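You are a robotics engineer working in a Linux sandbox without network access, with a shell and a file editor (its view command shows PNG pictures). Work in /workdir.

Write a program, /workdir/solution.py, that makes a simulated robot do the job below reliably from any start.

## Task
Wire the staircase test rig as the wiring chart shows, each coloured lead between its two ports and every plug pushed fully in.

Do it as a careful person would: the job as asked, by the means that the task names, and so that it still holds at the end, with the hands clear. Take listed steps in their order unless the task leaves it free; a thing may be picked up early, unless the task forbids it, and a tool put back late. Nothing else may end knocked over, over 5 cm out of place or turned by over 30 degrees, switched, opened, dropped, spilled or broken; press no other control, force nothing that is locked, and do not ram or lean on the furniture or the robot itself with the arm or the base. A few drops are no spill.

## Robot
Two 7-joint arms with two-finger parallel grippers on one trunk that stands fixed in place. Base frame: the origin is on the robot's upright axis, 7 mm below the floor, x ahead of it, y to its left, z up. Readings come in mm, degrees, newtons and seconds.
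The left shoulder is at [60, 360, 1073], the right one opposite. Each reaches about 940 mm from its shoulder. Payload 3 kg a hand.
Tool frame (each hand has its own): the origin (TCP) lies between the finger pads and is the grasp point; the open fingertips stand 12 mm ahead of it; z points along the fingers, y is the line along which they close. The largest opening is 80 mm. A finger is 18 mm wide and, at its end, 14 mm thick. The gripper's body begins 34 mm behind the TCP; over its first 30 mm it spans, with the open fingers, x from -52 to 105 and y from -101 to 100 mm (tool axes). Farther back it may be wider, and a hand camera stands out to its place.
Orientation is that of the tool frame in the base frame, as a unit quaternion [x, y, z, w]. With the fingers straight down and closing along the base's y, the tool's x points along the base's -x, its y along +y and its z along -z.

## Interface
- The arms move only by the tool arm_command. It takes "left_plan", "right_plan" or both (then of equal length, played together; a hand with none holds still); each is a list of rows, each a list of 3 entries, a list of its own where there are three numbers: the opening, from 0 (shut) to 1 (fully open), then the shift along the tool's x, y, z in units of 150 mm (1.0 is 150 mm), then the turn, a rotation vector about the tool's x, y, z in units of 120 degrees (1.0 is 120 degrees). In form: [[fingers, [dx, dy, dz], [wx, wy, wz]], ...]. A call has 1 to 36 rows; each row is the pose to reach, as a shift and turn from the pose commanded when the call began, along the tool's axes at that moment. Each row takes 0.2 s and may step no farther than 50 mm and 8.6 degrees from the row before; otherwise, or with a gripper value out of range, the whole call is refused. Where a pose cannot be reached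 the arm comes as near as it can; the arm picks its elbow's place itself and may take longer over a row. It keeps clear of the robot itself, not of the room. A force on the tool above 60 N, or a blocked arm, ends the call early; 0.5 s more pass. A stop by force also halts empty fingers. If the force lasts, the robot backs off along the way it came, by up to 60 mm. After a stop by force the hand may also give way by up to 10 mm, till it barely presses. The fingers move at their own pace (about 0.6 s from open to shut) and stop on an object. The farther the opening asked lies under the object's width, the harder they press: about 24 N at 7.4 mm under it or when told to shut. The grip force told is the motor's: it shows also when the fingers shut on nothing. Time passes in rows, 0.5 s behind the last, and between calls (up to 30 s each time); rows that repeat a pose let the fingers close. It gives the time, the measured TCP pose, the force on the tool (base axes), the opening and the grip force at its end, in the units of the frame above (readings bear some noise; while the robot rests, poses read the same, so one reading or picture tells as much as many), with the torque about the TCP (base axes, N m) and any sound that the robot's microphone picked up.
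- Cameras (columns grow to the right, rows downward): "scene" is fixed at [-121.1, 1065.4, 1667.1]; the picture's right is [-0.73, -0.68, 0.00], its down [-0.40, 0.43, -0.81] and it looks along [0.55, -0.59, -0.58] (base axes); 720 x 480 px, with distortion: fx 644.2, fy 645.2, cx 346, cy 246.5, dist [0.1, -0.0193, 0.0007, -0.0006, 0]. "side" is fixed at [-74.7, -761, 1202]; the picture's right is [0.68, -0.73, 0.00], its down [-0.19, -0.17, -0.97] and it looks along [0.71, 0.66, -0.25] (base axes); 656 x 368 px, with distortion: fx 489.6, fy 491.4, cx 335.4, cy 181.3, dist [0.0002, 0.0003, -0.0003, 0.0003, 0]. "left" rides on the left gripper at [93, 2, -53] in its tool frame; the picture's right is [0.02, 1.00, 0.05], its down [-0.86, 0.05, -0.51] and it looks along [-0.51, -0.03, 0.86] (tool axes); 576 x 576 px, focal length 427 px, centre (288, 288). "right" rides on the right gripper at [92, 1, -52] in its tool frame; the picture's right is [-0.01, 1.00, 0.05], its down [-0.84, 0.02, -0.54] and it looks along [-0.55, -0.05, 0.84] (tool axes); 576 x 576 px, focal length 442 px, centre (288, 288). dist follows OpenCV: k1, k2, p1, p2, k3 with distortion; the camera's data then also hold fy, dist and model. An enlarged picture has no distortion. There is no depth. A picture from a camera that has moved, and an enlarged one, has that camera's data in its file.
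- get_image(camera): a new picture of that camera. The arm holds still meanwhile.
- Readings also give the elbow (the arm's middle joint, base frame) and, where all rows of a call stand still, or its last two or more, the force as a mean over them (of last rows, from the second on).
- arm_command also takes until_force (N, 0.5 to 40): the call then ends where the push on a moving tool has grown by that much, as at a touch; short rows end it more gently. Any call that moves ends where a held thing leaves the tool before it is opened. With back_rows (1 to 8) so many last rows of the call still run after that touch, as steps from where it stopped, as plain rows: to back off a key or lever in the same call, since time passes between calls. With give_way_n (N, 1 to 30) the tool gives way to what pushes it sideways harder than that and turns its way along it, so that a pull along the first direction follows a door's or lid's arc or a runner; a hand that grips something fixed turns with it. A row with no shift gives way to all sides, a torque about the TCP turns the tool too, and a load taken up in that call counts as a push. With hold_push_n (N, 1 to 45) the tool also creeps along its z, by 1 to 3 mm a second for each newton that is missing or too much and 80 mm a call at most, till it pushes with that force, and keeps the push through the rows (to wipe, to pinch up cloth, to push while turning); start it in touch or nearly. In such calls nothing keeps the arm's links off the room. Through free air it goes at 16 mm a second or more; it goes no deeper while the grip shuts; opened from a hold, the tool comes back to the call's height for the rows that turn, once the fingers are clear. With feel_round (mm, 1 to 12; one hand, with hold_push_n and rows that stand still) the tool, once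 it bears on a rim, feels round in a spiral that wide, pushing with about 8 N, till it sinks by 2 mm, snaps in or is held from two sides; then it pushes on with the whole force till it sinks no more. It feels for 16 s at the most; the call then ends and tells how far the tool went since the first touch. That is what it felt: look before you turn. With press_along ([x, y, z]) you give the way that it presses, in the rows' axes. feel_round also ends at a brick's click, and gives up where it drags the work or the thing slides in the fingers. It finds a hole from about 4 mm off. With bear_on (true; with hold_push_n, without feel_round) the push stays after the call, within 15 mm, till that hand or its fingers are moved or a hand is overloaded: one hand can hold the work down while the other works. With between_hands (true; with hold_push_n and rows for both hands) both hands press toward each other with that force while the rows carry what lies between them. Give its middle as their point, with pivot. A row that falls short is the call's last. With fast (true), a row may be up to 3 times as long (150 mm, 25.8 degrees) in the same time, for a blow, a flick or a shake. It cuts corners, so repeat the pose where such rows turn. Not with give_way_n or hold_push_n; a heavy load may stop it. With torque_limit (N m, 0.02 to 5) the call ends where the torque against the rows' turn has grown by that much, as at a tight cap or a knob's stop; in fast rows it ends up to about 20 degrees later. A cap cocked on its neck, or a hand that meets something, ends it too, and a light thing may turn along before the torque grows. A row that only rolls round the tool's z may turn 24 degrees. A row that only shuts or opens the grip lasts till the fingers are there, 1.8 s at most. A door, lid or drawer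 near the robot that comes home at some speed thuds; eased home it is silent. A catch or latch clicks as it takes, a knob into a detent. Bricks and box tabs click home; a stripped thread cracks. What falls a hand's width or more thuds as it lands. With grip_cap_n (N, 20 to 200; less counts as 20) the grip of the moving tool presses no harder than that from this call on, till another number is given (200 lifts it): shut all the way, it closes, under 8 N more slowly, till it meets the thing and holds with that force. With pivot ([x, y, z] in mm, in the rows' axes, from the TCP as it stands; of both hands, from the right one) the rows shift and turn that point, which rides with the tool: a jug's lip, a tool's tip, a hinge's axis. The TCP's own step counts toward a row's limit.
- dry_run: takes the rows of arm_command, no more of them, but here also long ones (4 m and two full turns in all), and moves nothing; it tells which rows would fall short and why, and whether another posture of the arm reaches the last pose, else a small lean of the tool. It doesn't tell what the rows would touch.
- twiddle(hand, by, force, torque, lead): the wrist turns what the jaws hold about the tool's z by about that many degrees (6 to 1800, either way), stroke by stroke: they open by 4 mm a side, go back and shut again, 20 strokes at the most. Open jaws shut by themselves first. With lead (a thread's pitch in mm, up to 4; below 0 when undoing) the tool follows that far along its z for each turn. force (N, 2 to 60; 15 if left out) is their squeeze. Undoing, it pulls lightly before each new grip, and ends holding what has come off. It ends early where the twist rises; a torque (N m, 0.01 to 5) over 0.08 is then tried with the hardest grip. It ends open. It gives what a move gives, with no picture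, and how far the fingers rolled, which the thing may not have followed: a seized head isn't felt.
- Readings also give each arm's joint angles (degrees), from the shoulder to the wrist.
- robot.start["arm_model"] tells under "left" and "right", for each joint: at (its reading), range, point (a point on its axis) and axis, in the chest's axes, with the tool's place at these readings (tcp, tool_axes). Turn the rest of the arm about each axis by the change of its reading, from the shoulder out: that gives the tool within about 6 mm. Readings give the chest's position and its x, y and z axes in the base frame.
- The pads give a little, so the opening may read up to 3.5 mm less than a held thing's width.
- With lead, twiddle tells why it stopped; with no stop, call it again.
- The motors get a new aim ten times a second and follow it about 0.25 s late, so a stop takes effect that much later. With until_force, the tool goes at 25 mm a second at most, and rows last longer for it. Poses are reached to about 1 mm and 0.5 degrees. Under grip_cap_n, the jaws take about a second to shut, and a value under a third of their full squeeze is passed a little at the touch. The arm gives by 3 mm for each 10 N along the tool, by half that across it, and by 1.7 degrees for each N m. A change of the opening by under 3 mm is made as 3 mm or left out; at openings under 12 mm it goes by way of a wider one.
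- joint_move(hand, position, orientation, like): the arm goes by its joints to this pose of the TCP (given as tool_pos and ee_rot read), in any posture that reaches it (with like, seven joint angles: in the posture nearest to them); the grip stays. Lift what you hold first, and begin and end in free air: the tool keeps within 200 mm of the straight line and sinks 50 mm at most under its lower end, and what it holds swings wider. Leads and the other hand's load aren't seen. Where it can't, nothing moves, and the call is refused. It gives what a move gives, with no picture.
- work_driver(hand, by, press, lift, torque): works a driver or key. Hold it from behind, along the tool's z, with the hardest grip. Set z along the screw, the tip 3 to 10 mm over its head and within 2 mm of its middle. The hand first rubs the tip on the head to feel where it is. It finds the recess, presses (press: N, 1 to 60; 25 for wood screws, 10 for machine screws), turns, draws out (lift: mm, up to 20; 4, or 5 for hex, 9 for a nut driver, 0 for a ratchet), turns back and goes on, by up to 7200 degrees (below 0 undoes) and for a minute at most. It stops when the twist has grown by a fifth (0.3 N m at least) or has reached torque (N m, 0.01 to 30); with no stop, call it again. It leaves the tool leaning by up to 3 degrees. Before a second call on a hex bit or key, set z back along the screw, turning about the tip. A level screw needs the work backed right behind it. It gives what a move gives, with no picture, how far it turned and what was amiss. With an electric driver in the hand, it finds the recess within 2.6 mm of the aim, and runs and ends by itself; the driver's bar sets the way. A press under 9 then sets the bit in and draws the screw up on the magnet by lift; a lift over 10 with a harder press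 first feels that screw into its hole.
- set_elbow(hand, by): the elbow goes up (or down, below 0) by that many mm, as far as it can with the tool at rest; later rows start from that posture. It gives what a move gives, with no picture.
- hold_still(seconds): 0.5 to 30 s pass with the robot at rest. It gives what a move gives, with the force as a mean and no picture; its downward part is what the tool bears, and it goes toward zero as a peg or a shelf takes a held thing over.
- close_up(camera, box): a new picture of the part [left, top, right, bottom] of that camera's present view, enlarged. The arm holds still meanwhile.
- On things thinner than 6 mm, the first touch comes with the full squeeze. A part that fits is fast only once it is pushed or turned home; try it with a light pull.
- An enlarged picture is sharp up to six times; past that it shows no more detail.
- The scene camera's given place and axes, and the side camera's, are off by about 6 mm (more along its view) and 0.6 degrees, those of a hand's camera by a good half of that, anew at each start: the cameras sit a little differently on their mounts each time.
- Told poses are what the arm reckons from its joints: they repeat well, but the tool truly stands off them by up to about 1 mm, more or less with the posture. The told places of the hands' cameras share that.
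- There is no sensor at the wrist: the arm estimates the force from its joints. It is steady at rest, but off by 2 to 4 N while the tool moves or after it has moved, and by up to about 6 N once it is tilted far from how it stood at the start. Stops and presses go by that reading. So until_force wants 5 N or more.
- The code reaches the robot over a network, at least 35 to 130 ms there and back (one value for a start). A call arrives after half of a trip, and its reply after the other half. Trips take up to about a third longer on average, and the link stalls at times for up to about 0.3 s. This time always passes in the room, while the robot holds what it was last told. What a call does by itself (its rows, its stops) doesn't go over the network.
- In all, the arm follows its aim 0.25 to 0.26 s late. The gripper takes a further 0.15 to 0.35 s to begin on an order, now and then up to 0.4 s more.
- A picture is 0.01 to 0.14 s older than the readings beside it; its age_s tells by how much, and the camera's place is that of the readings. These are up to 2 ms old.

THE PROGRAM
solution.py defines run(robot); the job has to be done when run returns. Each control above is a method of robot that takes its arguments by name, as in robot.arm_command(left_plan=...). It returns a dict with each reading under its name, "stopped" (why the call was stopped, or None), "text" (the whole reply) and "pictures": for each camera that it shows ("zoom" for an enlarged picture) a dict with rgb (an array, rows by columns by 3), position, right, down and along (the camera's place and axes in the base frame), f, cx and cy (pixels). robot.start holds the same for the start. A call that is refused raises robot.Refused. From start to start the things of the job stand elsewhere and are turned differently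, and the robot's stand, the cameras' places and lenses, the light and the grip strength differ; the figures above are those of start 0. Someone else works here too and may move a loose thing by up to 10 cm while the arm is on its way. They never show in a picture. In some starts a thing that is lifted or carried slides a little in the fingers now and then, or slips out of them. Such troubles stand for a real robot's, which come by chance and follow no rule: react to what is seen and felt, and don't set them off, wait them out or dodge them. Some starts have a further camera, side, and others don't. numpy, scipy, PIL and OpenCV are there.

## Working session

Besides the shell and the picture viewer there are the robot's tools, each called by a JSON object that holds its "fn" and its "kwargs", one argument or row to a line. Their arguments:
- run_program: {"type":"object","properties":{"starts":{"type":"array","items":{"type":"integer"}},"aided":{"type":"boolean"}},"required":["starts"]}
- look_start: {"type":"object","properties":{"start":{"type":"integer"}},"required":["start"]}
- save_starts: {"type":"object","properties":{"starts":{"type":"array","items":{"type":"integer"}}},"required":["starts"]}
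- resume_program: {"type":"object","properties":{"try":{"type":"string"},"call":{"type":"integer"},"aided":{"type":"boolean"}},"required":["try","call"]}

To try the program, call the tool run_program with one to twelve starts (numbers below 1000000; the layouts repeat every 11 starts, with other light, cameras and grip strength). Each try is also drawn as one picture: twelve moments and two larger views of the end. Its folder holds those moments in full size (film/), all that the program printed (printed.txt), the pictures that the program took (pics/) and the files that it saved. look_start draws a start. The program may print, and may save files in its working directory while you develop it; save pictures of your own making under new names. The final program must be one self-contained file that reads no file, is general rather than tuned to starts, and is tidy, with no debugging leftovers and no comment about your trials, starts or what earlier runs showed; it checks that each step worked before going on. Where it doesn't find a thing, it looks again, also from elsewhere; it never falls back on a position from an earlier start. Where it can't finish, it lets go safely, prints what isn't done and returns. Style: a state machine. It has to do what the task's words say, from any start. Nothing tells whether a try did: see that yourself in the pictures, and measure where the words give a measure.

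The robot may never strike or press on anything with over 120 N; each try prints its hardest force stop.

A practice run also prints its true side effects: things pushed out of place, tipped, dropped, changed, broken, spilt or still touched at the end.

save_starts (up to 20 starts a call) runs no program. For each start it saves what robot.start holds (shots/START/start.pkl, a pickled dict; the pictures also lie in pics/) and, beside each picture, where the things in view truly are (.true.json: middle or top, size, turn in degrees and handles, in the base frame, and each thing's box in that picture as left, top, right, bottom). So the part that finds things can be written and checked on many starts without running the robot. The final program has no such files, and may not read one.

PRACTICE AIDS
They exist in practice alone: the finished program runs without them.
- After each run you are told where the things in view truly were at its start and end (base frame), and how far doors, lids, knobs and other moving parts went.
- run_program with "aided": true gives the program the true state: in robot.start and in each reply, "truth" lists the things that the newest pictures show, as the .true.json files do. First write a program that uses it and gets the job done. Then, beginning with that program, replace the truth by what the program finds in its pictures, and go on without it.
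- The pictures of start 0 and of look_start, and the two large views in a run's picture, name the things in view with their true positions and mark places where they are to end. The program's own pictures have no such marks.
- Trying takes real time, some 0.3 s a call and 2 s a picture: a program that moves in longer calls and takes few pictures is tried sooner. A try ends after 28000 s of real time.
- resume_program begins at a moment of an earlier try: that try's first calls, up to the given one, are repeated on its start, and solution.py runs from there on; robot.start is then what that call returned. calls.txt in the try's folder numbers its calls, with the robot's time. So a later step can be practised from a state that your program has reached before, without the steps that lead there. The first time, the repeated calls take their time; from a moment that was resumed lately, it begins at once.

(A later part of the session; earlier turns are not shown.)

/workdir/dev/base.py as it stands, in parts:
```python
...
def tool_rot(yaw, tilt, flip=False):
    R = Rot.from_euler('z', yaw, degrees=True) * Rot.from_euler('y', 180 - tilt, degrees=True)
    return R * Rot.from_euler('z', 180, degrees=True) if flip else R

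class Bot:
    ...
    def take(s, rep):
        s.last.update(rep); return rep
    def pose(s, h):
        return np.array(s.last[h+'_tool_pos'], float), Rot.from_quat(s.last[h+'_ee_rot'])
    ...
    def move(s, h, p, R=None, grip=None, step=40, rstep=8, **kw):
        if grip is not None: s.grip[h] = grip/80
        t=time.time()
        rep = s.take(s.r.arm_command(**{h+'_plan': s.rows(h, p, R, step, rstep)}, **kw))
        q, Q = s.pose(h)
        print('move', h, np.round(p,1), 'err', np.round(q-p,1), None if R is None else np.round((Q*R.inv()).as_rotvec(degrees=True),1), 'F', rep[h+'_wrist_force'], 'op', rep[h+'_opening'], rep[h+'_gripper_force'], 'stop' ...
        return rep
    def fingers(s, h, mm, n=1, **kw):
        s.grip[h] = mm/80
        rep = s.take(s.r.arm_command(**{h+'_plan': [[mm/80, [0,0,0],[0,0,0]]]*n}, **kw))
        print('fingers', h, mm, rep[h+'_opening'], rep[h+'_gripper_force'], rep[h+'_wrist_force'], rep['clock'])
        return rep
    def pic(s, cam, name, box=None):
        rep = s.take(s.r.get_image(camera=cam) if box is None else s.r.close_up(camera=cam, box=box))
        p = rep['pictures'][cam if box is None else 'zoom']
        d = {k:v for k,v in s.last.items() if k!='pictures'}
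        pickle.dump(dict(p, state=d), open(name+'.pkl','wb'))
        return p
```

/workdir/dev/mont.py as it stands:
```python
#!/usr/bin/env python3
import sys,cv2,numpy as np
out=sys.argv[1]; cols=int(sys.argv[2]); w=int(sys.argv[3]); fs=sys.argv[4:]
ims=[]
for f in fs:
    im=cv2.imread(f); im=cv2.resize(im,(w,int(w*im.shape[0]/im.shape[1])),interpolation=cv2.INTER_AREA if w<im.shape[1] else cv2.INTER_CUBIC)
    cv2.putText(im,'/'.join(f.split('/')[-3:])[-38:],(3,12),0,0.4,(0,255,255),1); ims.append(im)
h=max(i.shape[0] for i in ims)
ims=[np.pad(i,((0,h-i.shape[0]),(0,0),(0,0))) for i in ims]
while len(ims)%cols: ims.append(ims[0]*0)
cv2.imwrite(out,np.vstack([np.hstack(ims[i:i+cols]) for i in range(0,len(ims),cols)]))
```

{"fn": "run_program", "kwargs": {
  "starts": [0],
  "aided": true
}}

```text
start 0: the program ran to its end; ended at 24 s after 25 calls; force stops 0; side effects: none; picture: runs/004_start0/film.png
truly, at the start (base frame, mm): brown test lead middle [561.0, 393.0, 750.0]; brown plug middle [673.0, 399.0, 754.0], turned -98.0 degrees; brown plug middle [667.0, 356.0, 754.0], turned -98.0 degrees; black test lead middle [612.0, 614.0, 750.0]; black plug middle [721.0, 587.0, 754.0], turned -115.0 degrees; black plug middle [702.0, 547.0, 754.0], turned -115.0 degrees; yellow test lead middle [769.0, 366.0, 750.0]; yellow plug middle [866.0, 413.0, 754.0], turned -68.0 degrees; yellow plug middle [883.0, 372.0, 754.0], turned -68.0 degrees; red test lead middle [716.0, -240.0, 750.0]; red plug middle [816.0, -191.0, 754.0], turned -76.0 degrees; red plug middle [827.0, -234.0, 754.0], turned -76.0 degrees; blue test lead middle [745.0, -308.0, 750.0]; blue plug middle [856.0, -296.0, 754.0], turned -95.0 degrees; blue plug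 middle [853.0, -340.0, 754.0], turned -95.0 degrees; left test rig rocker middle [738.0, 248.0, 826.0], turned to -6.0 degrees (shut -6.0, open 6.0)
truly, at the end (base frame, mm): brown test lead middle [561.0, 393.0, 750.0]; brown plug middle [673.0, 399.0, 754.0], turned -98.0 degrees; brown plug middle [667.0, 356.0, 754.0], turned -98.0 degrees; black test lead middle [612.0, 614.0, 750.0]; black plug middle [721.0, 587.0, 754.0], turned -115.0 degrees; black plug middle [702.0, 547.0, 754.0], turned -115.0 degrees; yellow test lead middle [769.0, 366.0, 750.0]; yellow plug middle [866.0, 413.0, 754.0], turned -68.0 degrees; yellow plug middle [883.0, 372.0, 754.0], turned -68.0 degrees; red test lead middle [716.0, -240.0, 750.0]; red plug middle [816.0, -191.0, 754.0], turned -76.0 degrees; red plug middle [827.0, -234.0, 754.0], turned -76.0 degrees; blue test lead middle [745.0, -308.0, 750.0]; blue plug middle [856.0, -296.0, 754.0], turned -95.0 degrees; blue plug middle [853.0, -340.0, 754.0], turned -95.0 degrees; left test rig rocker middle [738.0, 248.0, 826.0], turned to -6.0 degrees (shut -6.0, open 6.0)
truly, parts that move: left test rig rocker turns from -6 (shut) to 6 (open) degrees: -6 at the start, -6 to -6 on the way, -6 at the end; right test rig rocker turns from -6 (shut) to 6 (open) degrees: -6 at the start, -6 to -6 on the way, -6 at the end
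9.9 0.1 stop None t 7.2 q [43.3, 32.7, -21.1, 110.6, 9.8, 29.1, 24.9]
move left [691.6  23.6 867. ] err [0.2 0.3 0.4] [-0.1 -0.2 -0. ] F [-0.2, -0.4, 0.2] op 79.9 0.0 stop None t 8.5 q [43.0, 39.9, -16.1, 96.6, 8.7, 34.3, 21.1]
move left [600 200 900] err [-0.6  0.1 -0.2] [-0.4 -0.3 -0.1] F [0.0, -0.8, 0.6] op 79.9 0.1 stop None t 10.4 q [37.3, 17.5, -21.0, 124.6, 10.4, 39.1, 21.1]
fingers left 0 0.0 18.5 [0.5, -0.8, 0.9] 11.9
move left [620 200 775] err [0.  0.3 0. ] [ 0.  -0.1 -0.1] F [-0.3, 0.2, 0.6] op 0.0 18.8 stop None t 13.3 q [33.2, 36.0, -16.1, 118.0, 19.8, 28.5, 14.4]
move left [620 200 750] err [ 0.5  0.9 10. ] [ 0.  -0.1 -0.1] F [0.6, 0.9, -0.3] op 0.0 18.7 stop stopped in row 10 (left hand): the force on the tool changed by as much as was asked; the commanded pose now lies on the row's line, as far along as the tool got t 16.0 q [32.4, 38.0, -15.2, 117.3, 20.5, 27.2, 13.9]
clock: 16.0
left_tool_pos: [620.5, 200.9, 760.0]
left_ee_rot: [-0.104, 0.995, 0.0, 0.001]
left_wrist_force: [0.6, 0.9, -0.3]
left_wrist_torque: [0.12, 0.1, 0.15]
left_opening: 0.0
left_gripper_force: 18.7
left_joint angles: [32.4, 38.0, -15.2, 117.3, 20.5, 27.2, 13.9]
left_elbow: [289.1, 241.1, 1272.9]
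right_tool_pos: [423.3, -570.3, 1048.5]
right_ee_rot: [0.0, 1.0, 0.0, 0.0]
right_wrist_force: [0.4, 1.1, -0.3]
right_wrist_torque: [-0.16, 0.07, 0.03]
right_opening: 79.9
right_gripper_force: 0.1
right_joint angles: [-30.3, -20.6, 0.3, 144.0, 0.1, 56.6, -30.1]
right_elbow: [31.0, -342.0, 1397.9]
left joints allow a turn about the tool's z of: [270.0, -130.0]
chest position: [0.2, -0.0, 1072.9]
chest axes: [[1.0, 0.0, 0.0], [0.0, 1.0, 0.0], [0.0, 0.0, 1.0]]
stopped in row 10 (left hand): the force on the tool changed by as much as was asked; the commanded pose now lies on the row's line, as far along as the tool got
[620.5, 200.8, 760.0] [0.7, 0.3, -0.8]
move left [620 200 800] err [-0.3 -0.1 -0.4] [ 0.1 -0.1 -0.1] F [0.9, 0.2, -0.9] op 0.0 18.8 stop None t 18.5 q [34.2, 32.6, -17.3, 119.1, 18.2, 30.6, 15.6]
move left [650 200 790] err [0.  0.3 0.5] [0.2 0.5 0.1] F [-0.8, 0.7, 0.7] op 11.8 0.1 stop None t 19.4 q [37.2, 36.6, -19.6, 119.3, 16.8, 16.8, 18.6]
move right [613.1 -95.1 966.6] err [-0.4  0.3  0.4] [ 0.1 -0.   0.1] F [-0.6, 0.8, 1.6] op 79.9 0.1 stop None t 22.6 q [9.8, 14.2, 10.9, 121.5, 55.0, 39.0, -105.5]
move right [642.7 -93.5 859.6] err [ 0.6 -1.2 -0.9] [ 0.  -0.2  0.3] F [-0.1, 1.5, 1.1] op 79.9 0.1 stop None t 23.8 q [15.9, 30.3, 6.2, 112.1, 36.3, 33.5, -97.6]
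```

```bash
cd /workdir; P=runs/004_start0/pics; dev/mont.py tmp/m.png 4 400 $(ls $P/*.png | grep -v 000_)
```

```text
(no output)
```

View /workdir/tmp/m.png

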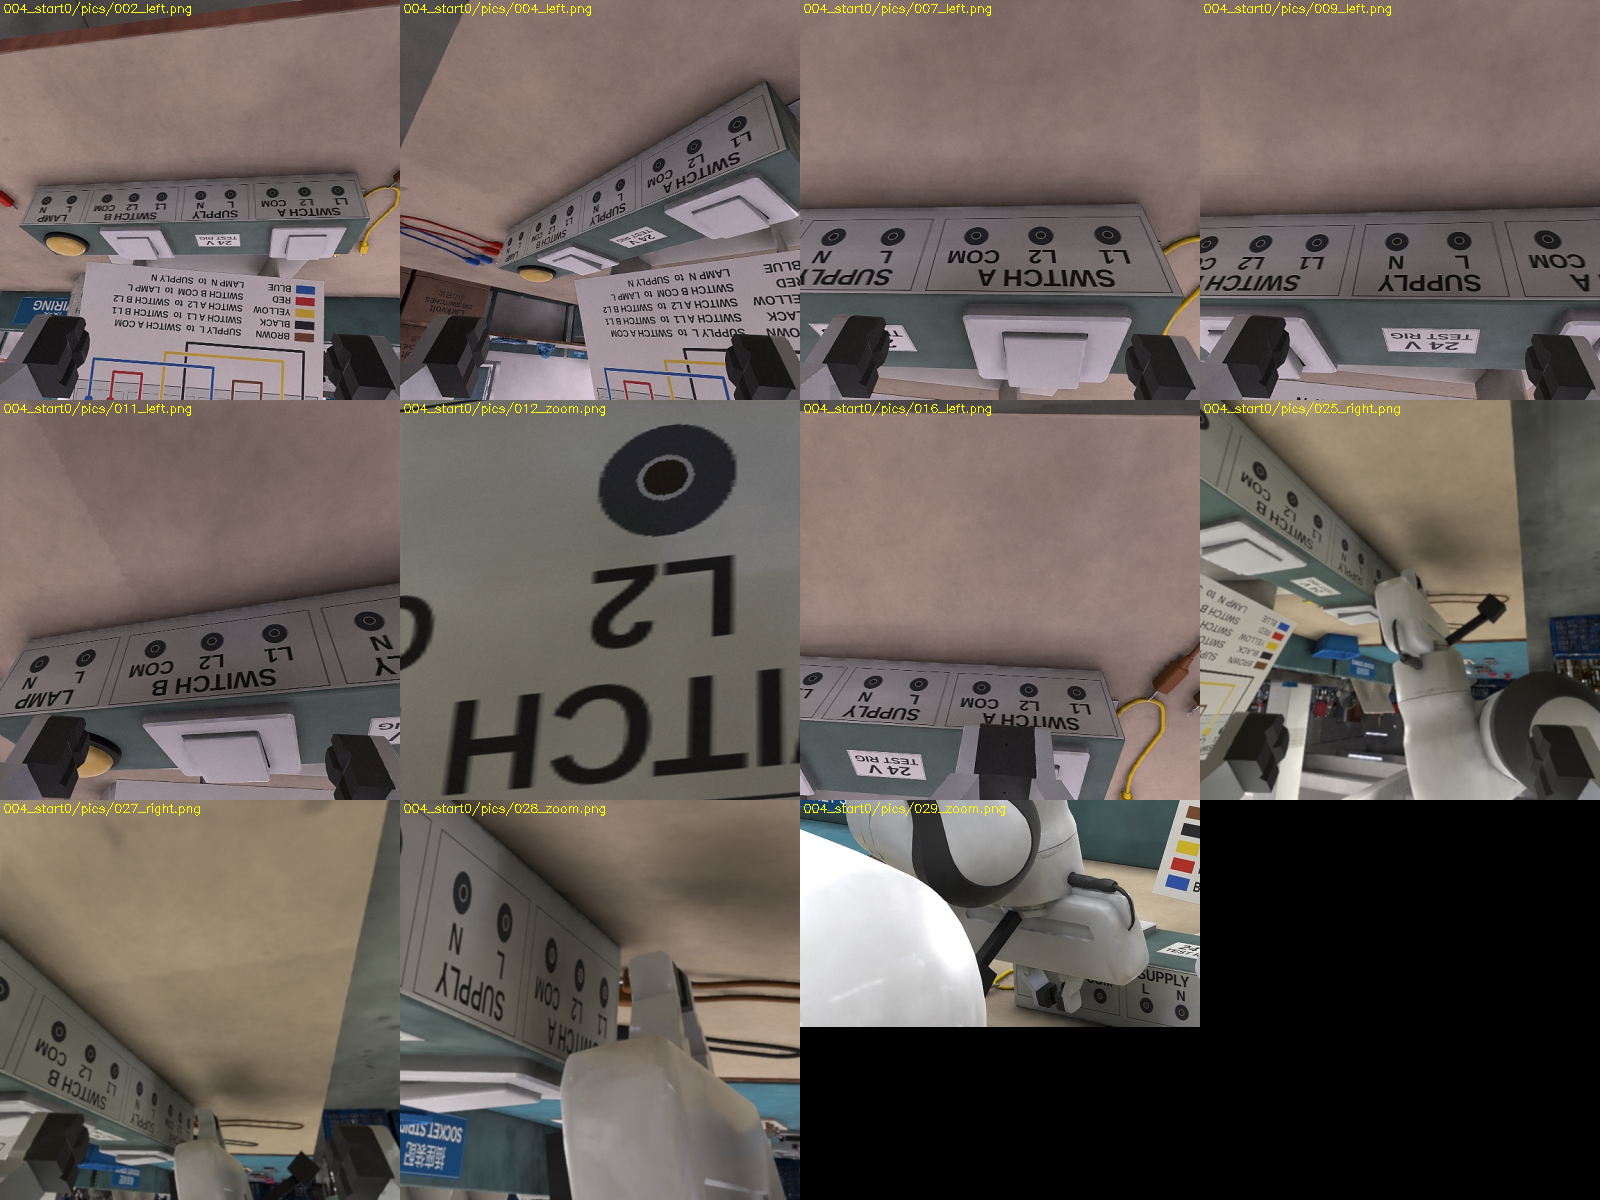

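```bash
cd /workdir; cat > dev/ports0.py <<'E'
import numpy as np, cv2, pickle, sys
from scipy.spatial.transform import Rotation as Rot
from scipy.optimize import least_squares
def rays(p, uv):
    uv=np.atleast_2d(uv)
    return p['along']+np.outer((uv[:,0]+.5-p['cx'])/p['f'],p['right'])+np.outer((uv[:,1]+.5-p['cy'])/p['f'],p['down'])
def discs(p):
    g=cv2.GaussianBlur(cv2.cvtColor(p['rgb'],cv2.COLOR_RGB2GRAY).astype(np.float32),(0,0),0.8)
    bg=cv2.morphologyEx(g,cv2.MORPH_CLOSE,np.ones((61,61),np.uint8))
    r=cv2.resize(g/(bg+1),None,fx=3,fy=3,interpolation=cv2.INTER_CUBIC)
    m=(r<0.62).astype(np.uint8)
    out=[]
    cs,hi=cv2.findContours(m,cv2.RETR_CCOMP,cv2.CHAIN_APPROX_NONE)
    for c,h in zip(cs,hi[0]):
        if h[3]>=0 or len(c)<60: continue
        (x,y),(a,b),t=cv2.fitEllipse(c)
        q=(c[:,0]-[x,y])@np.array([[np.cos(np.radians(t)),-np.sin(np.radians(t))],[np.sin(np.radians(t)),np.cos(np.radians(t))]])
        e=np.hypot(q[:,0]/a*2,q[:,1]/b*2).std()
        mm=np.zeros_like(m); cv2.drawContours(mm,[c],0,1,-1)
        fill=m[mm>0].mean()
        if e<0.03 and fill>0.8 and min(a,b)>15: out.append(((x+.5)/3-.5,(y+.5)/3-.5,a/3,b/3,e,fill))
    return np.array(out)
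V=[pickle.load(open(f'runs/004_start0/{n}.pkl','rb')) for n in 'v0 v1 v2 v3 v4 shut'.split()]+[pickle.load(open(f'runs/003_start0/{n}.pkl','rb')) for n in 'fg']
obs=[];P0=None
for k,p in enumerate(V):
    d=discs(p); r=rays(p,d[:,:2]); X=p['position']+r*((777-p['position'][2])/r[:,2])[:,None]
    o=np.argsort(-X[:,1]); d=d[o];X=X[o]
    print(k,np.round(X[:,:2]).astype(int).tolist(), np.round(d[:,3]*((X-p['position'])@p['along'])/p['f'],1))
    if P0 is None: P0=X
    for a,x in zip(d,X):
        j=np.argmin(np.linalg.norm(P0-x,axis=1))
        if np.linalg.norm(P0[j]-x)<15: obs.append((k,j,a[:2]))
def res(v):
    P=v[6:].reshape(-1,3); out=[]
    for k,j,uv in obs:
        p=V[k]; R=np.array([p['right'],p['down'],p['along']])
        c=Rot.from_rotvec(v[3:6],degrees=True).inv().apply(R@(P[j]-p['position'])-v[:3])
        out+=list((c[:2]/c[2]*p['f']+p['cx']-.5-uv)*c[2]/p['f']/0.3)
    return np.r_[out,v[:3]/3,v[3:6]/.4]
s=least_squares(res,np.r_[np.zeros(6),P0.ravel()])
P=s.x[6:].reshape(-1,3); print(np.round(s.x[:6],2),np.std(s.fun[:-6])*.3); print(np.round(P,2)); print(np.round(np.linalg.norm(np.diff(P,axis=0),axis=1),2))
print(np.sqrt(np.diag(np.linalg.inv(s.jac.T@s.jac)))[:9].round(2))
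E
python3 dev/ports0.py
```

```text
0 [[682, 279], [690, 240], [699, 202], [710, 150], [718, 112], [730, 61], [738, 23], [747, -15], [758, -67], [767, -105]] [16.3 16.  15.6 15.  14.7 14.9 15.2 15.7 16.  16. ]
1 [[682, 280], [690, 242], [699, 204], [711, 152], [719, 114], [731, 62], [739, 24], [748, -14], [760, -65]] [16.7 15.7 15.1 14.8 14.7 14.6 14.8 14.9 15. ]
2 [[681, 278], [690, 239], [698, 200], [710, 148], [718, 109]] [16.2 15.2 15.1 16.1 17.1]
3 [[699, 204], [711, 151], [719, 112], [731, 60], [740, 21]] [17.  15.5 15.  15.8 16.7]
4 [[-545, 673], [719, 116], [730, 64], [739, 25], [748, -14], [759, -66], [768, -105]] [-1857.7    17.3    15.4    15.1    15.4    16.3    17.1]
5 [[683, 278], [692, 239], [701, 200], [712, 148], [721, 109], [732, 57]] [15.8 15.1 15.  15.8 16.6 18.2]
6 [[686, 282], [694, 243], [702, 204], [714, 151], [722, 112], [733, 60], [742, 21], [750, -17], [761, -69], [769, -108]] [17.7 17.1 16.5 15.8 15.3 15.5 15.9 16.4 17.1 17.5]
7 [[699, 242], [698, 241], [708, 200], [707, 200]] [18.1  5.8 18.3  5.8]
[-2.6   3.13  7.21  0.23  0.16 -0.25] 0.23265850742815433
[[ 683.91  274.68  776.94]
 [ 692.08  236.84  777.45]
 [ 700.85  199.18  777.37]
 [ 712.77  148.28  776.96]
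 [ 721.13  110.74  777.09]
 [ 732.84   59.99  777.03]
 [ 741.45   22.31  777.07]
 [ 750.21  -15.36  776.89]
 [ 762.01  -66.42  776.8 ]
 [ 770.72 -104.13  776.72]]
[38.72 38.66 52.28 38.46 52.08 38.65 38.68 52.41 38.7 ]
[0.35 0.52 0.45 0.04 0.03 0.04 0.33 0.39 0.77]/workdir/dev/ports0.py:18: RuntimeWarning: divide by zero encountered in divide
  e=np.hypot(q[:,0]/a*2,q[:,1]/b*2).std()
numpy/_core/_methods.py:190: RuntimeWarning: invalid value encountered in subtract
  x = asanyarray(arr - arrmean)
/workdir/dev/ports0.py:18: RuntimeWarning: invalid value encountered in divide
  e=np.hypot(q[:,0]/a*2,q[:,1]/b*2).std()
```

```bash
cd /workdir; cat dev/base.py > solution.py; cat >> solution.py <<'E'
PORTS=np.array([[ 683.91,274.68,777],[692.08,236.84,777],[700.85,199.18,777],[712.77,148.28,777],[721.13,110.74,777],[732.84,59.99,777],[741.45,22.31,777],[750.21,-15.36,777],[762.01,-66.42,777],[770.72,-104.13,777]])
def run(robot):
    b = Bot(robot)
    def look(h, cam, target, name, pitch_off=0):
        cam=np.array(cam,float); d=np.array(target)-cam
        el=np.degrees(np.arctan2(np.hypot(d[0],d[1]),-d[2])); yaw=np.degrees(np.arctan2(d[1],d[0]))
        R=tool_rot(yaw, el-31-pitch_off)
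        b.move(h, cam-R.apply([93,0,-53]), R); return b.pic(h,name)
    def zoom(cam,p,X,half,name):
        c=np.array([p['right'],p['down'],p['along']])@(X-p['position']); u=c[:2]/c[2]*p['f']+[p['cx'],p['cy']]
        u=np.clip(u,half,576-half)
        b.pic(cam,name,[int(u[0]-half),int(u[1]-half),int(u[0]+half),int(u[1]+half)])
    def plugs(c):
        L=[(np.array(t['centre']),t['yaw']+90,t['tilt']) for t in b.last['truth'] if t['name']==c+' plug']
        print('  truth',L); return L
    TAB=747.5; RY=12.9; n=np.array([np.cos(np.radians(RY)),np.sin(np.radians(RY)),0]); Z=np.array([0,0,1.]); T=12
    rp=look('right',[640,-250,860],[690,180,780],'r',15)
    for k,port in enumerate([3,2]):
        b.pic('scene','s')
        c,yaw,_=[p for p in plugs('brown') if p[0][2]<765][-1]
        a=np.array([np.cos(np.radians(yaw)),np.sin(np.radians(yaw)),0])
        g=c-6*a; g[2]=TAB+15
        b.move('left',g+100*Z,tool_rot(yaw,T),grip=28)
        b.move('left',g+20*Z,tool_rot(yaw,T))
        b.move('left',g,tool_rot(yaw,T),step=10)
        b.fingers('left',0)
        b.pic('left',f'held{k}')
        b.move('left',g+40*Z,tool_rot(yaw,T),step=20); plugs('brown')
        q=PORTS[port]+8.7*Z
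        b.move('left',q-90*n+30*Z,tool_rot(RY,T),step=25); plugs('brown')
        b.move('left',q-42*n,tool_rot(RY,T),step=20); plugs('brown')
        b.move('left',q-38*n,tool_rot(RY,T),step=20); plugs('brown')
        b.pic('left',f'pre{k}'); zoom('right',rp,PORTS[port]-20*n,48,f'rpre{k}')
        b.move('left',q-15*n,tool_rot(RY,T),step=2,until_force=30); plugs('brown')
        print(b.last['text'].split('chest axes')[1])
        zoom('right',rp,PORTS[port]-20*n,48,f'rin{k}')
        R=b.pose('left')[1]
        r=b.take(robot.arm_command(left_plan=[[0,[0,0,0],[0,0,0]]]*5,hold_push_n=30,feel_round=3,press_along=R.inv().apply(n).tolist()))
        print(r['left_tool_pos'],r['left_wrist_force'],r['clock'],r['text'].split('chest axes')[1]); plugs('brown')
        zoom('right',rp,PORTS[port]-20*n,48,f'rfeel{k}')
        b.fingers('left',22)
        p,R=b.pose('left'); b.move('left',p-5*n+60*Z,R,step=20); plugs('brown')
        b.pic('left',f'post{k}')
E
```

```text
(no output)
```

{"fn": "run_program", "kwargs": {
  "starts": [0],
  "aided": true
}}

```text
start 0: the program ran to its end; ended at 65 s after 40 calls; force stops 1, the hardest at 146 N; side effects: none; picture: runs/005_start0/film.png
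truly, at the start (base frame, mm): brown test lead middle [561.0, 393.0, 750.0]; brown plug middle [673.0, 399.0, 754.0], turned -98.0 degrees; brown plug middle [667.0, 356.0, 754.0], turned -98.0 degrees; black test lead middle [612.0, 614.0, 750.0]; black plug middle [721.0, 587.0, 754.0], turned -115.0 degrees; black plug middle [702.0, 547.0, 754.0], turned -115.0 degrees; yellow test lead middle [769.0, 366.0, 750.0]; yellow plug middle [866.0, 413.0, 754.0], turned -68.0 degrees; yellow plug middle [883.0, 372.0, 754.0], turned -68.0 degrees; red test lead middle [716.0, -240.0, 750.0]; red plug middle [816.0, -191.0, 754.0], turned -76.0 degrees; red plug middle [827.0, -234.0, 754.0], turned -76.0 degrees; blue test lead middle [745.0, -308.0, 750.0]; blue plug middle [856.0, -296.0, 754.0], turned -95.0 degrees; blue plug middle [853.0, -340.0, 754.0], turned -95.0 degrees; left test rig rocker middle [738.0, 248.0, 826.0], turned to -6.0 degrees (shut -6.0, open 6.0)
truly, at the end (base frame, mm): brown test lead middle [596.0, 245.0, 750.0]; brown plug middle [668.0, 387.0, 754.0], turned -33.0 degrees; brown plug middle [688.0, 136.0, 754.0], turned -106.0 degrees; black test lead middle [612.0, 614.0, 750.0]; black plug middle [721.0, 587.0, 754.0], turned -115.0 degrees; black plug middle [702.0, 547.0, 754.0], turned -115.0 degrees; yellow test lead middle [769.0, 366.0, 750.0]; yellow plug middle [866.0, 413.0, 754.0], turned -68.0 degrees; yellow plug middle [883.0, 372.0, 754.0], turned -68.0 degrees; red test lead middle [716.0, -240.0, 750.0]; red plug middle [816.0, -191.0, 754.0], turned -76.0 degrees; red plug middle [827.0, -234.0, 754.0], turned -76.0 degrees; blue test lead middle [745.0, -308.0, 750.0]; blue plug middle [856.0, -296.0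, 754.0], turned -95.0 degrees; blue plug middle [853.0, -340.0, 754.0], turned -95.0 degrees; left test rig rocker middle [738.0, 248.0, 826.0], turned to -6.0 degrees (shut -6.0, open 6.0)
truly, parts that move: left test rig rocker turns from -6 (shut) to 6 (open) degrees: -6 at the start, -6 to -6 on the way, -6 at the end; right test rig rocker turns from -6 (shut) to 6 (open) degrees: -6 at the start, -6 to -6 on the way, -6 at the end
-0.3] F [-0.5, 0.0, -0.3] op 27.8 0.1 stop None t 38.5 q [23.3, 30.9, -3.6, 111.8, 1.7, 25.3, 2.7]
move left [682.2 137.7 782.5] err [1.9 0.  8.6] [ 0.2 -0.3  0.8] F [-2.2, -0.2, 3.4] op 27.8 0.1 stop stopped in row 2 (left hand): the force on the tool passed its limit at 146 N (the readings are from after the stop); the commanded pose is now the measured one t 39.7 q [23.2, 39.9, -3.4, 109.4, 2.1, 18.6, 3.6]
move left [682.2 137.7 762.5] err [ 4.7  2.1 22.6] [ 3.9 -2.3  1.6] F [-7.8, 7.8, 35.0] op 27.8 0.0 stop None t 40.9 q [28.7, 41.5, -9.0, 108.8, -0.4, 17.6, 8.2]
fingers left 0 0.0 18.8 [-7.8, 6.7, 35.1] 42.0
move left [682.2 137.7 802.5] err [-1.3 -0.3 -8.9] [-0.9  1.1 -0.8] F [-3.7, 2.2, 22.5] op 0.0 19.0 stop None t 42.8 q [20.3, 39.4, -0.5, 109.5, 2.5, 19.9, 1.1]
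  truth [(array([668., 387., 754.]), 57.0, 90), (array([688., 136., 754.]), -16.0, 90)]
move left [613.1 179.1 815.7] err [ -1.1   1.7 -13.3] [-3.4  1.9 -1. ] F [0.0, 0.0, 1.6] op 0.0 19.3 stop None t 44.3 q [29.5, 29.8, -10.0, 126.4, 8.8, 14.8, 25.2]
  truth [(array([668., 387., 754.]), 57.0, 90), (array([688., 136., 754.]), -16.0, 90)]
move left [659.9 189.8 785.7] err [-0.1  0.2  0. ] [ 0.   0.1 -0.1] F [-1.4, 0.0, 0.2] op 0.0 18.8 stop None t 45.5 q [31.1, 37.4, -13.9, 116.9, 6.2, 16.7, 27.7]
  truth [(array([668., 387., 754.]), 57.0, 90), (array([688., 136., 754.]), -16.0, 90)]
move left [663.8 190.7 785.7] err [-0.2 -0.6 -0.4] [ 0.  -0.  -0.1] F [-0.5, 1.0, 0.2] op 0.0 18.9 stop None t 46.2 q [30.9, 37.8, -13.8, 116.1, 6.2, 17.0, 27.6]
  truth [(array([668., 387., 754.]), 57.0, 90), (array([688., 136., 754.]), -16.0, 90)]
move left [686.2 195.8 785.7] err [-0.3  0.2  1. ] [ 0.  -0.  -0.1] F [-0.9, -0.4, 1.2] op 0.0 18.7 stop None t 49.3 q [28.9, 39.8, -13.3, 111.7, 6.3, 19.2, 26.3]
  truth [(array([668., 387., 754.]), 57.0, 90), (array([688., 136., 754.]), -16.0, 90)]
: [[1.0, 0.0, 0.0], [0.0, 1.0, 0.0], [0.0, 0.0, 1.0]]
stops so far: 1, the hardest at 146 N
[687.3, 202.9, 792.3] [-10.1, -0.6, 1.8] 61.9 : [[1.0, 0.0001, 0.0003], [-0.0001, 1.0, 0.0], [-0.0003, 0.0, 1.0]]
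stops so far: 1, the hardest at 146 N
  truth [(array([668., 387., 754.]), 57.0, 90), (array([688., 136., 754.]), -16.0, 90)]
fingers left 22 21.8 0.0 [-0.1, 0.6, 0.6] 63.7
move left [682.3 201.7 852.6] err [3.  1.2 0.3] [ 0.1 -0.7  0. ] F [-0.4, 0.2, 0.9] op 21.8 0.1 stop None t 65.1 q [29.3, 31.1, -14.6, 114.7, 4.8, 24.1, 26.1]
  truth [(array([668., 387., 754.]), 57.0, 90), (array([688., 136., 754.]), -16.0, 90)]
```

```bash
cd /workdir; head -32 runs/005_start0/printed.txt | sed 's/ q \[.*//'; P=runs/005_start0/pics; dev/mont.py tmp/m.png 3 450 $(ls $P/*.png | grep -v 000_ | grep -v scene | sed -n 2,7p)
```

```text
move right [ 652.3 -143.9  867.2] err [-0.1 -0.6  0.3] [-0.   0.3 -0.2] F [0.0, 0.9, 0.2] op 79.9 0.0 stop None t 3.2
  truth [(array([673., 399., 754.]), -8.0, 90), (array([667., 356., 754.]), -8.0, 90)]
move left [661.1 356.8 862.5] err [-0.7 -0.   0.2] [-0.1  0.3 -0.1] F [0.4, 0.0, 1.2] op 27.4 0.0 stop None t 5.5
move left [661.1 356.8 782.5] err [ 0.6 -0.4 -0.5] [ 0.  -0.3  0. ] F [0.2, 0.4, 0.8] op 27.4 0.2 stop None t 6.6
move left [661.1 356.8 762.5] err [ 0.2 -0.  -0.2] [ 0.  -0.3  0. ] F [-0.4, -0.4, 0.6] op 27.4 0.0 stop None t 7.5
fingers left 0 11.8 24.0 [-0.2, -0.2, 1.1] 8.7
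move left [661.1 356.8 802.5] err [-0.2  0.7  0.2] [-0.   0.5 -0.1] F [-0.2, 0.6, -0.1] op 11.8 23.4 stop None t 9.9
  truth [(array([673., 399., 754.]), -8.0, 90), (array([666., 357., 794.]), -8.0, 89)]
move left [625.  128.2 815.7] err [ 0.8 -0.2  0.3] [-0.1 -0.  -0.2] F [-0.7, 0.6, -0.4] op 11.8 24.1 stop None t 12.8
  truth [(array([669., 389., 754.]), 58.0, 90), (array([641., 132., 808.]), 12.0, 98)]
move left [671.8 138.9 785.7] err [-2.2 -0.8 -2. ] [0.1 0.3 0.3] F [-9.2, -1.7, 2.0] op 11.8 23.9 stop None t 14.0
  truth [(array([669., 387., 754.]), 57.0, 90), (array([684., 142., 776.]), 12.0, 98)]
move left [675.7 139.8 785.7] err [-6.1 -1.7 -1.9] [0.1 0.5 0. ] F [-25.4, -3.6, 1.5] op 11.8 23.4 stop None t 14.7
  truth [(array([669., 387., 754.]), 57.0, 90), (array([684., 142., 776.]), 12.0, 98)]
move left [698.1 144.9 785.7] err [-22.1  -6.8  -4.4] [ 0.   1.5 -0.3] F [-0.2, 0.6, 0.7] op 11.8 24.0 stop stopped in row 8 (left hand): the force on the tool changed by as much as was asked; the commanded pose now lies on the row's line, as far along as the tool got t 17.0
  truth [(array([668., 387., 754.]), 57.0, 90), (array([684., 140., 774.]), 13.0, 111)]
: [[1.0, 0.0, 0.0], [0.0, 1.0, 0.0], [0.0, 0.0, 1.0]]
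stopped in row 8 (left hand): the force on the tool changed by as much as was asked; the commanded pose now lies on the row's line, as far along as the tool got
[677.6, 137.7, 778.3] [-5.1, -0.1, 0.4] 34.2 : [[1.0, 0.0, 0.0001], [0.0, 1.0, 0.0], [-0.0001, 0.0, 1.0]]
  truth [(array([668., 387., 754.]), 57.0, 90), (array([686., 140., 771.]), 13.0, 112)]
fingers left 22 21.8 0.0 [0.0, 0.7, 0.5] 35.6
move left [672.8 136.4 838.6] err [ 2.6  1.5 -0.4] [0.3 0.4 0. ] F [-0.5, 0.3, -1.6] op 21.8 0.1 stop None t 37.0
  truth [(array([668., 387., 754.]), 57.0, 90), (array([688., 136., 754.]), -16.0, 90)]
  truth [(array([668., 387., 754.]), 57.0, 90), (array([688., 136., 754.]), -16.0, 90)]
move left [682.2 137.7 862.5] err [-0.   0.4 -0.1] [ 0.2 -0.2 -0.3] F [-0.5, 0.0, -0.3] op 27.8 0.1 stop None t 38.5
move left [682.2 137.7 782.5] err [1.9 0.  8.6] [ 0.2 -0.3  0.8] F [-2.2, -0.2, 3.4] op 27.8 0.1 stop stopped in row 2 (left hand): the force on the tool passed its limit at 146 N (the readings are from after the stop); the commanded pose is now the measured one t 39.7
move left [682.2 137.7 762.5] err [ 4.7  2.1 22.6] [ 3.9 -2.3  1.6] F [-7.8, 7.8, 35.0] op 27.8 0.0 stop None t 40.9
fingers left 0 0.0 18.8 [-7.8, 6.7, 35.1] 42.0
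move left [682.2 137.7 802.5] err [-1.3 -0.3 -8.9] [-0.9  1.1 -0.8] F [-3.7, 2.2, 22.5] op 0.0 19.0 stop None t 42.8
  truth [(array([668., 387., 754.]), 57.0, 90), (array([688., 136., 754.]), -16.0, 90)]
move left [613.1 179.1 815.7] err [ -1.1   1.7 -13.3] [-3.4  1.9 -1. ] F [0.0, 0.0, 1.6] op 0.0 19.3 stop None t 44.3
  truth [(array([668., 387., 754.]), 57.0, 90), (array([688., 136., 754.]), -16.0, 90)]
```

View /workdir/tmp/m.png

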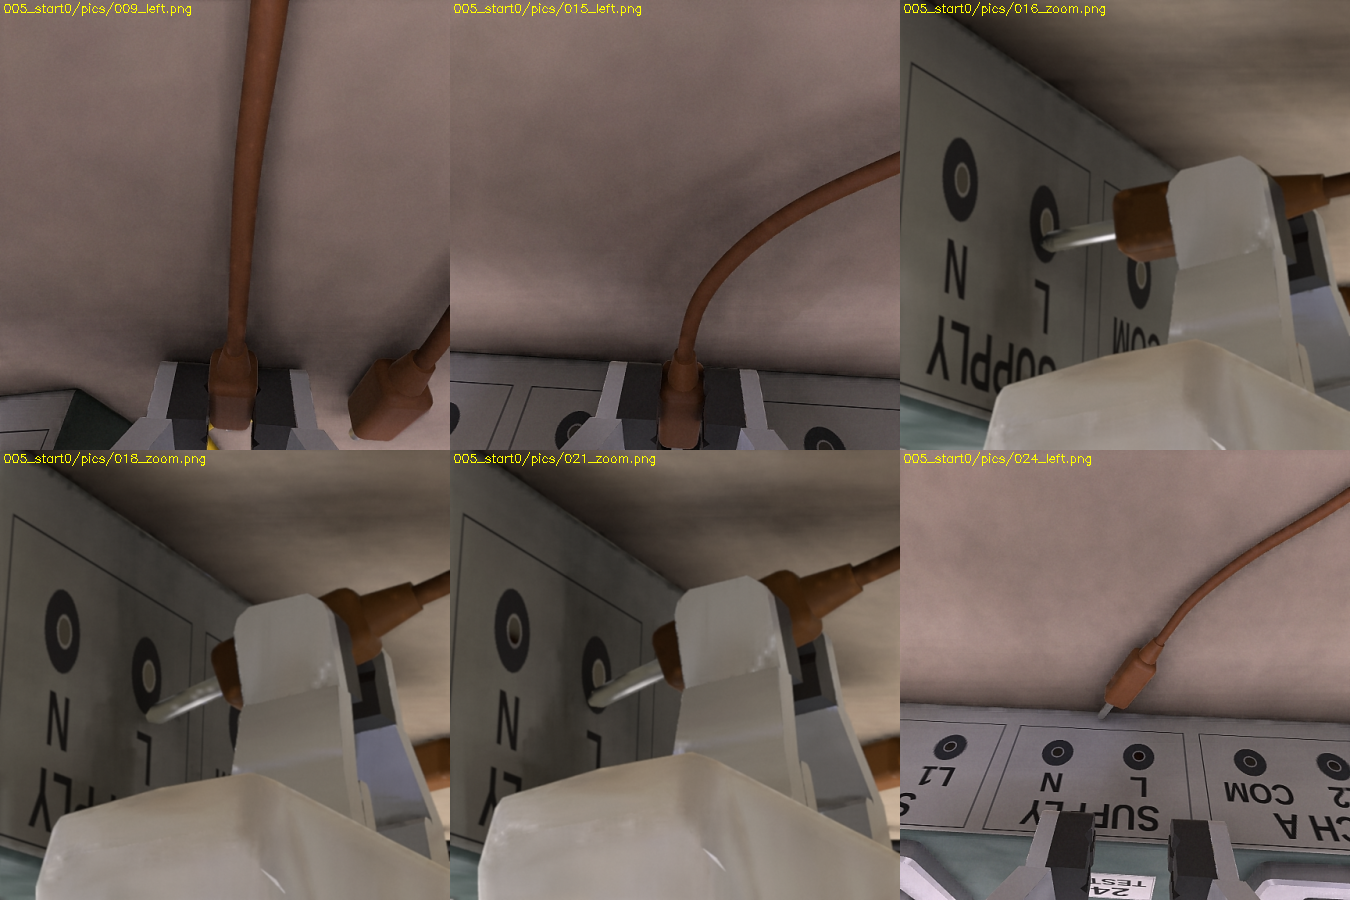

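```bash
cd /workdir; cat >> dev/base.py <<'E'
    def look(b, h, cam, target, name, pitch_off=0):
        cam=np.array(cam,float); d=np.array(target)-cam
        el=np.degrees(np.arctan2(np.hypot(d[0],d[1]),-d[2])); yaw=np.degrees(np.arctan2(d[1],d[0]))
        R=tool_rot(yaw, el-31-pitch_off)
        b.move(h, cam-R.apply([93,0,-53]), R); return b.pic(h,name)
    def zoom(b,cam,p,X,half,name):
        c=np.array([p['right'],p['down'],p['along']])@(X-p['position']); u=c[:2]/c[2]*p['f']+[p['cx'],p['cy']]
        u=np.clip(u,half,576-half)
        b.pic(cam,name,[int(u[0]-half),int(u[1]-half),int(u[0]+half),int(u[1]+half)])
    def plugs(b,c):
        L=[(np.array(t['centre']),t['yaw']+90,t['tilt']) for t in b.last['truth'] if t['name']==c+' plug']
        print('  truth',[(a.tolist(),y,t) for a,y,t in L]); return L
def dirv(yaw,up=0):
    y,u=np.radians([yaw,up]); return np.array([np.cos(y)*np.cos(u),np.sin(y)*np.cos(u),np.sin(u)])
Z=np.array([0,0,1.])
E
cat dev/base.py > solution.py; cat >> solution.py <<'E'
PORTS=np.array([[ 683.91,274.68,777],[692.08,236.84,777],[700.85,199.18,777],[712.77,148.28,777],[721.13,110.74,777],[732.84,59.99,777],[741.45,22.31,777],[750.21,-15.36,777],[762.01,-66.42,777],[770.72,-104.13,777]])
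def run(robot):
    b = Bot(robot)
    TAB=747.5; RY=12.9; n=dirv(RY); u=dirv(RY+90); T=12
    rp=b.look('right',[640,-250,860],[690,180,780],'r',15)
    b.pic('scene','s')
    c,yaw,_=b.plugs('brown')[-1]
    g=c-6*dirv(yaw); g[2]=TAB+15
    b.move('left',g+100*Z,tool_rot(yaw,T),grip=28)
    b.move('left',g+20*Z,tool_rot(yaw,T))
    b.move('left',g,tool_rot(yaw,T),step=10)
    b.fingers('left',0)
    b.move('left',g+40*Z,tool_rot(yaw,T),step=20); b.plugs('brown')
    q=PORTS[3]+8.7*Z
    for f in (.25,.5,.75,1):
        b.move('left',(q-90*n+30*Z)*f+(1-f)*(g+40*Z),tool_rot(yaw+(RY-yaw)*f,T),step=25); b.plugs('brown')
    b.move('left',q-60*n,tool_rot(RY,T),step=20); c,y,t=b.plugs('brown')[-1]
    R=tool_rot(RY,T-(t-90))
    b.move('left',q-60*n,R,step=20); c,y,t=b.plugs('brown')[-1]
    off=b.pose('left')[0]-(c+28.5*dirv(y,t-90)); print(off)
    q=PORTS[3]+off
    for k,(du,dz) in enumerate([(3,0),(2,0),(-3,0),(-2,0),(0,3),(0,2),(0,-3),(0,-2),(1,0),(-1,0),(0,1),(0,-1),(0,0)]):
        print('== offset',du,dz)
        w=q+du*u+dz*Z
        b.move('left',w-4*n,R,step=10)
        b.move('left',w-3*n,R,step=10)
        b.move('left',w+6*n,R,step=1,until_force=6); b.plugs('brown')
        e=b.pose('left')[0]-q; print('   depth',e@n,e@u,e[2])
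        b.zoom('right',rp,PORTS[3]-20*n,48,f'rin{k}')
        b.move('left',w-4*n,R,step=10)
    for d in (3,6,8,10,12,13,14,15,16,17,18,19,20):
        b.move('left',q+d*n,R,step=2); e=b.pose('left')[0]-q; print('   depth',d,e@n,e@u,e[2],b.last['text'].split('chest axes')[1][55:]); b.plugs('brown')
    b.zoom('right',rp,PORTS[3]-20*n,48,f'rend')
    b.fingers('left',22)
    p,R=b.pose('left'); b.move('left',p-5*n+60*Z,R,step=20); b.plugs('brown')
    b.zoom('right',rp,PORTS[3]-20*n,48,f'rend2')
    b.pic('left',f'post')
    print(' '*3000)
E
```

```text
(no output)
```

{"fn": "run_program", "kwargs": {
  "starts": [0],
  "aided": true
}}

```text
start 0: the program ran to its end; ended at 91 s after 97 calls; force stops 0; side effects: none; picture: runs/006_start0/film.png
truly, at the start (base frame, mm): brown test lead middle [561.0, 393.0, 750.0]; brown plug middle [673.0, 399.0, 754.0], turned -98.0 degrees; brown plug middle [667.0, 356.0, 754.0], turned -98.0 degrees; black test lead middle [612.0, 614.0, 750.0]; black plug middle [721.0, 587.0, 754.0], turned -115.0 degrees; black plug middle [702.0, 547.0, 754.0], turned -115.0 degrees; yellow test lead middle [769.0, 366.0, 750.0]; yellow plug middle [866.0, 413.0, 754.0], turned -68.0 degrees; yellow plug middle [883.0, 372.0, 754.0], turned -68.0 degrees; red test lead middle [716.0, -240.0, 750.0]; red plug middle [816.0, -191.0, 754.0], turned -76.0 degrees; red plug middle [827.0, -234.0, 754.0], turned -76.0 degrees; blue test lead middle [745.0, -308.0, 750.0]; blue plug middle [856.0, -296.0, 754.0], turned -95.0 degrees; blue plug middle [853.0, -340.0, 754.0], turned -95.0 degrees; left test rig rocker middle [738.0, 248.0, 826.0], turned to -6.0 degrees (shut -6.0, open 6.0)
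truly, at the end (base frame, mm): brown test lead middle [604.0, 237.0, 756.0]; brown plug middle [668.0, 389.0, 754.0], turned -32.0 degrees; brown plug middle [699.0, 146.0, 776.0], turned -77.0 degrees; black test lead middle [612.0, 614.0, 750.0]; black plug middle [721.0, 587.0, 754.0], turned -115.0 degrees; black plug middle [702.0, 547.0, 754.0], turned -115.0 degrees; yellow test lead middle [769.0, 366.0, 750.0]; yellow plug middle [866.0, 413.0, 754.0], turned -68.0 degrees; yellow plug middle [883.0, 372.0, 754.0], turned -68.0 degrees; red test lead middle [716.0, -240.0, 750.0]; red plug middle [816.0, -191.0, 754.0], turned -76.0 degrees; red plug middle [827.0, -234.0, 754.0], turned -76.0 degrees; blue test lead middle [745.0, -308.0, 750.0]; blue plug middle [856.0, -296.0, 754.0], turned -95.0 degrees; blue plug middle [853.0, -340.0, 754.0], turned -95.0 degrees; left test rig rocker middle [738.0, 248.0, 826.0], turned to -6.0 degrees (shut -6.0, open 6.0)
truly, parts that move: left test rig rocker turns from -6 (shut) to 6 (open) degrees: -6 at the start, -6 to -6 on the way, -6 at the end; right test rig rocker turns from -6 (shut) to 6 (open) degrees: -6 at the start, -6 to -6 on the way, -6 at the end
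```

```bash
cd /workdir; f=runs/006_start0/printed.txt; sed -n 1,22p $f | grep -v ^move; grep -B2 "depth" $f | grep -v '^--' | sed 's/ q \[.*//; s/move left.* F /F /; s/stop stopped.* t /STOP /; s/truth \[([^)]*), //' | sed -E 's/([0-9]\.[0-9])[0-9]+/\1/g' | paste - - - | cut -c1-200;  P=runs/006_start0/pics; dev/mont.py tmp/m.png 3 400 $(ls $P/*.png | tail -3)
```

```text
  truth [([673.0, 399.0, 754.0], -8.0, 90), ([667.0, 356.0, 754.0], -8.0, 90)]
fingers left 0 11.8 24.1 [-0.1, 0.5, 0.3] 8.9
  truth [([673.0, 399.0, 754.0], -8.0, 90), ([667.0, 357.0, 794.0], -8.0, 90)]
  truth [([673.0, 399.0, 754.0], -4.0, 90), ([657.0, 307.0, 797.0], -2.0, 90)]
  truth [([673.0, 400.0, 754.0], 26.0, 90), ([657.0, 236.0, 804.0], 0.0, 99)]
  truth [([673.0, 400.0, 754.0], 35.0, 90), ([648.0, 187.0, 807.0], 6.0, 99)]
  truth [([669.0, 392.0, 754.0], 57.0, 90), ([640.0, 133.0, 811.0], 12.0, 99)]
  truth [([669.0, 390.0, 754.0], 57.0, 90), ([668.0, 137.0, 781.0], 12.0, 99)]
  truth [([669.0, 390.0, 754.0], 57.0, 90), ([668.0, 138.0, 779.0], 11.0, 90)]
[-41.67637473  -8.63805637   7.4       ]
== offset 3 0
F [0.9, -2.9, -0.8] op 11.8 24.0 STOP 20.4	  ([685.0, 144.0, 777.0], 11.0, 90)]	   depth 1.1 0.9 -0.2
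F [-0.2, -0.1, -0.9] op 11.8 23.7 STOP 25.3	  ([688.0, 144.0, 776.0], 11.0, 90)]	   depth 3.3 0.6 -0.5
F [-0.4, -0.1, 0.0] op 11.8 23.5 STOP 29.5	  ([684.0, 139.0, 777.0], 12.0, 90)]	   depth -1.4 -3.8 -0.2
F [-3.8, 0.9, 0.8] op 11.8 23.4 STOP 34.1	  ([687.0, 144.0, 776.0], 13.0, 90)]	   depth 3.1 -0.2 -0.5
F [-1.0, -0.7, 0.8] op 11.8 23.9 STOP 38.2	  ([683.0, 142.0, 780.0], 13.0, 90)]	   depth -1.3 -0.9 3.1
F [-0.2, 0.1, -2.1] op 11.8 24.0 STOP 42.8	  ([684.0, 143.0, 778.0], 13.0, 90)]	   depth -0.2 -0.1 0.6
F [-0.1, 0.7, -0.8] op 11.8 24.4 STOP 46.9	  ([684.0, 142.0, 774.0], 12.0, 90)]	   depth -1.0 -0.7 -2.6
F [0.1, -0.8, 0.0] op 11.8 23.9 STOP 51.0	  ([684.0, 143.0, 775.0], 12.0, 90)]	   depth -0.1 -0.2 -1.6
F [-0.2, -2.2, -0.4] op 11.8 23.9 STOP 55.6	  ([687.0, 144.0, 776.0], 12.0, 90)]	   depth 1.9 0.0 -0.6
F [-0.8, 0.4, -1.1] op 11.8 24.3 STOP 60.3	  ([688.0, 144.0, 776.0], 13.0, 90)]	   depth 2.8 -0.3 -0.6
F [-2.1, -0.3, -2.3] op 11.8 24.3 STOP 64.4	  ([685.0, 143.0, 777.0], 13.0, 90)]	   depth 0.2 0.0 0.3
F [0.8, -0.1, -0.5] op 11.8 24.1 STOP 69.2	  ([688.0, 144.0, 776.0], 13.0, 90)]	   depth 3.3 -0.2 -0.6
F [-0.2, 0.0, -0.3] op 11.8 24.2 STOP 74.3	  ([688.0, 144.0, 776.0], 13.0, 90)]	   depth 3.4 -0.4 -0.3
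F [0.8, 0.3, 0.1] op 11.8 24.3 stop None t 75.1	F [-1.4, 0.5, 0.5] op 11.8 24.1 stop None t 76.5	   depth 3 2.3 -0.0 -0.5 
  ([687.0, 144.0, 776.0], 13.0, 90)]	F [-7.9, -2.0, 0.0] op 11.8 24.0 stop None t 77.4	   depth 6 3.6 -0.2 -0.2 1.0]]
  ([688.0, 144.0, 776.0], 13.0, 90)]	F [-7.2, -1.0, -1.0] op 11.8 23.7 stop None t 78.5	   depth 8 8.3 -0.1 -0.1 1.0]]
  ([693.0, 145.0, 776.0], 13.0, 90)]	F [-8.9, -2.3, -1.7] op 11.8 24.1 stop None t 79.3	   depth 10 8.5 -0.0 -0.1 1.0]]
  ([693.0, 145.0, 776.0], 13.0, 90)]	F [-15.9, -1.4, 1.0] op 11.8 23.4 stop None t 80.3	   depth 12 9.5 -0.3 -0.1 1.0]]
  ([694.0, 145.0, 777.0], 13.0, 89)]	F [-23.1, -3.5, 1.2] op 11.8 23.5 stop None t 81.3	   depth 13 10.7 -0.3 -0.5 .0001, 1.0]]
  ([695.0, 145.0, 776.0], 13.0, 90)]	F [-22.6, -3.1, 0.2] op 11.8 23.9 stop None t 82.2	   depth 14 12.9 -0.1 -0.5 .0001, 1.0]]
  ([697.0, 146.0, 776.0], 13.0, 90)]	F [-23.3, -3.9, 0.4] op 11.8 24.2 stop None t 83.2	   depth 15 15.0 -0.6 -0.7 .0001, 1.0]]
  ([699.0, 146.0, 776.0], 13.0, 90)]	F [-22.4, -5.8, -1.3] op 11.8 24.2 stop None t 83.9	   depth 16 15.0 -0.5 -0.7 .0001, 1.0]]
  ([699.0, 146.0, 776.0], 13.0, 90)]	F [-28.4, -6.1, -1.5] op 11.8 23.9 stop None t 84.9	   depth 17 15.0 -0.5 -0.7 .0001, 1.0]]
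  ([699.0, 146.0, 776.0], 13.0, 90)]	F [-37.2, -7.2, 1.2] op 11.8 23.9 stop None t 85.8	   depth 18 15.1 -0.6 -0.7 .0002, 1.0]]
  ([699.0, 146.0, 776.0], 13.0, 90)]	F [-45.8, -9.8, 1.6] op 11.8 23.5 stop None t 86.8	   depth 19 15.2 -0.5 -0.6 .0002, 1.0]]
  ([699.0, 146.0, 776.0], 13.0, 90)]	F [-52.0, -11.6, 3.0] op 11.8 23.9 stop None t 87.9	   depth 20 15.4 -0.6 -0.7 .0003, 1.0]]
```

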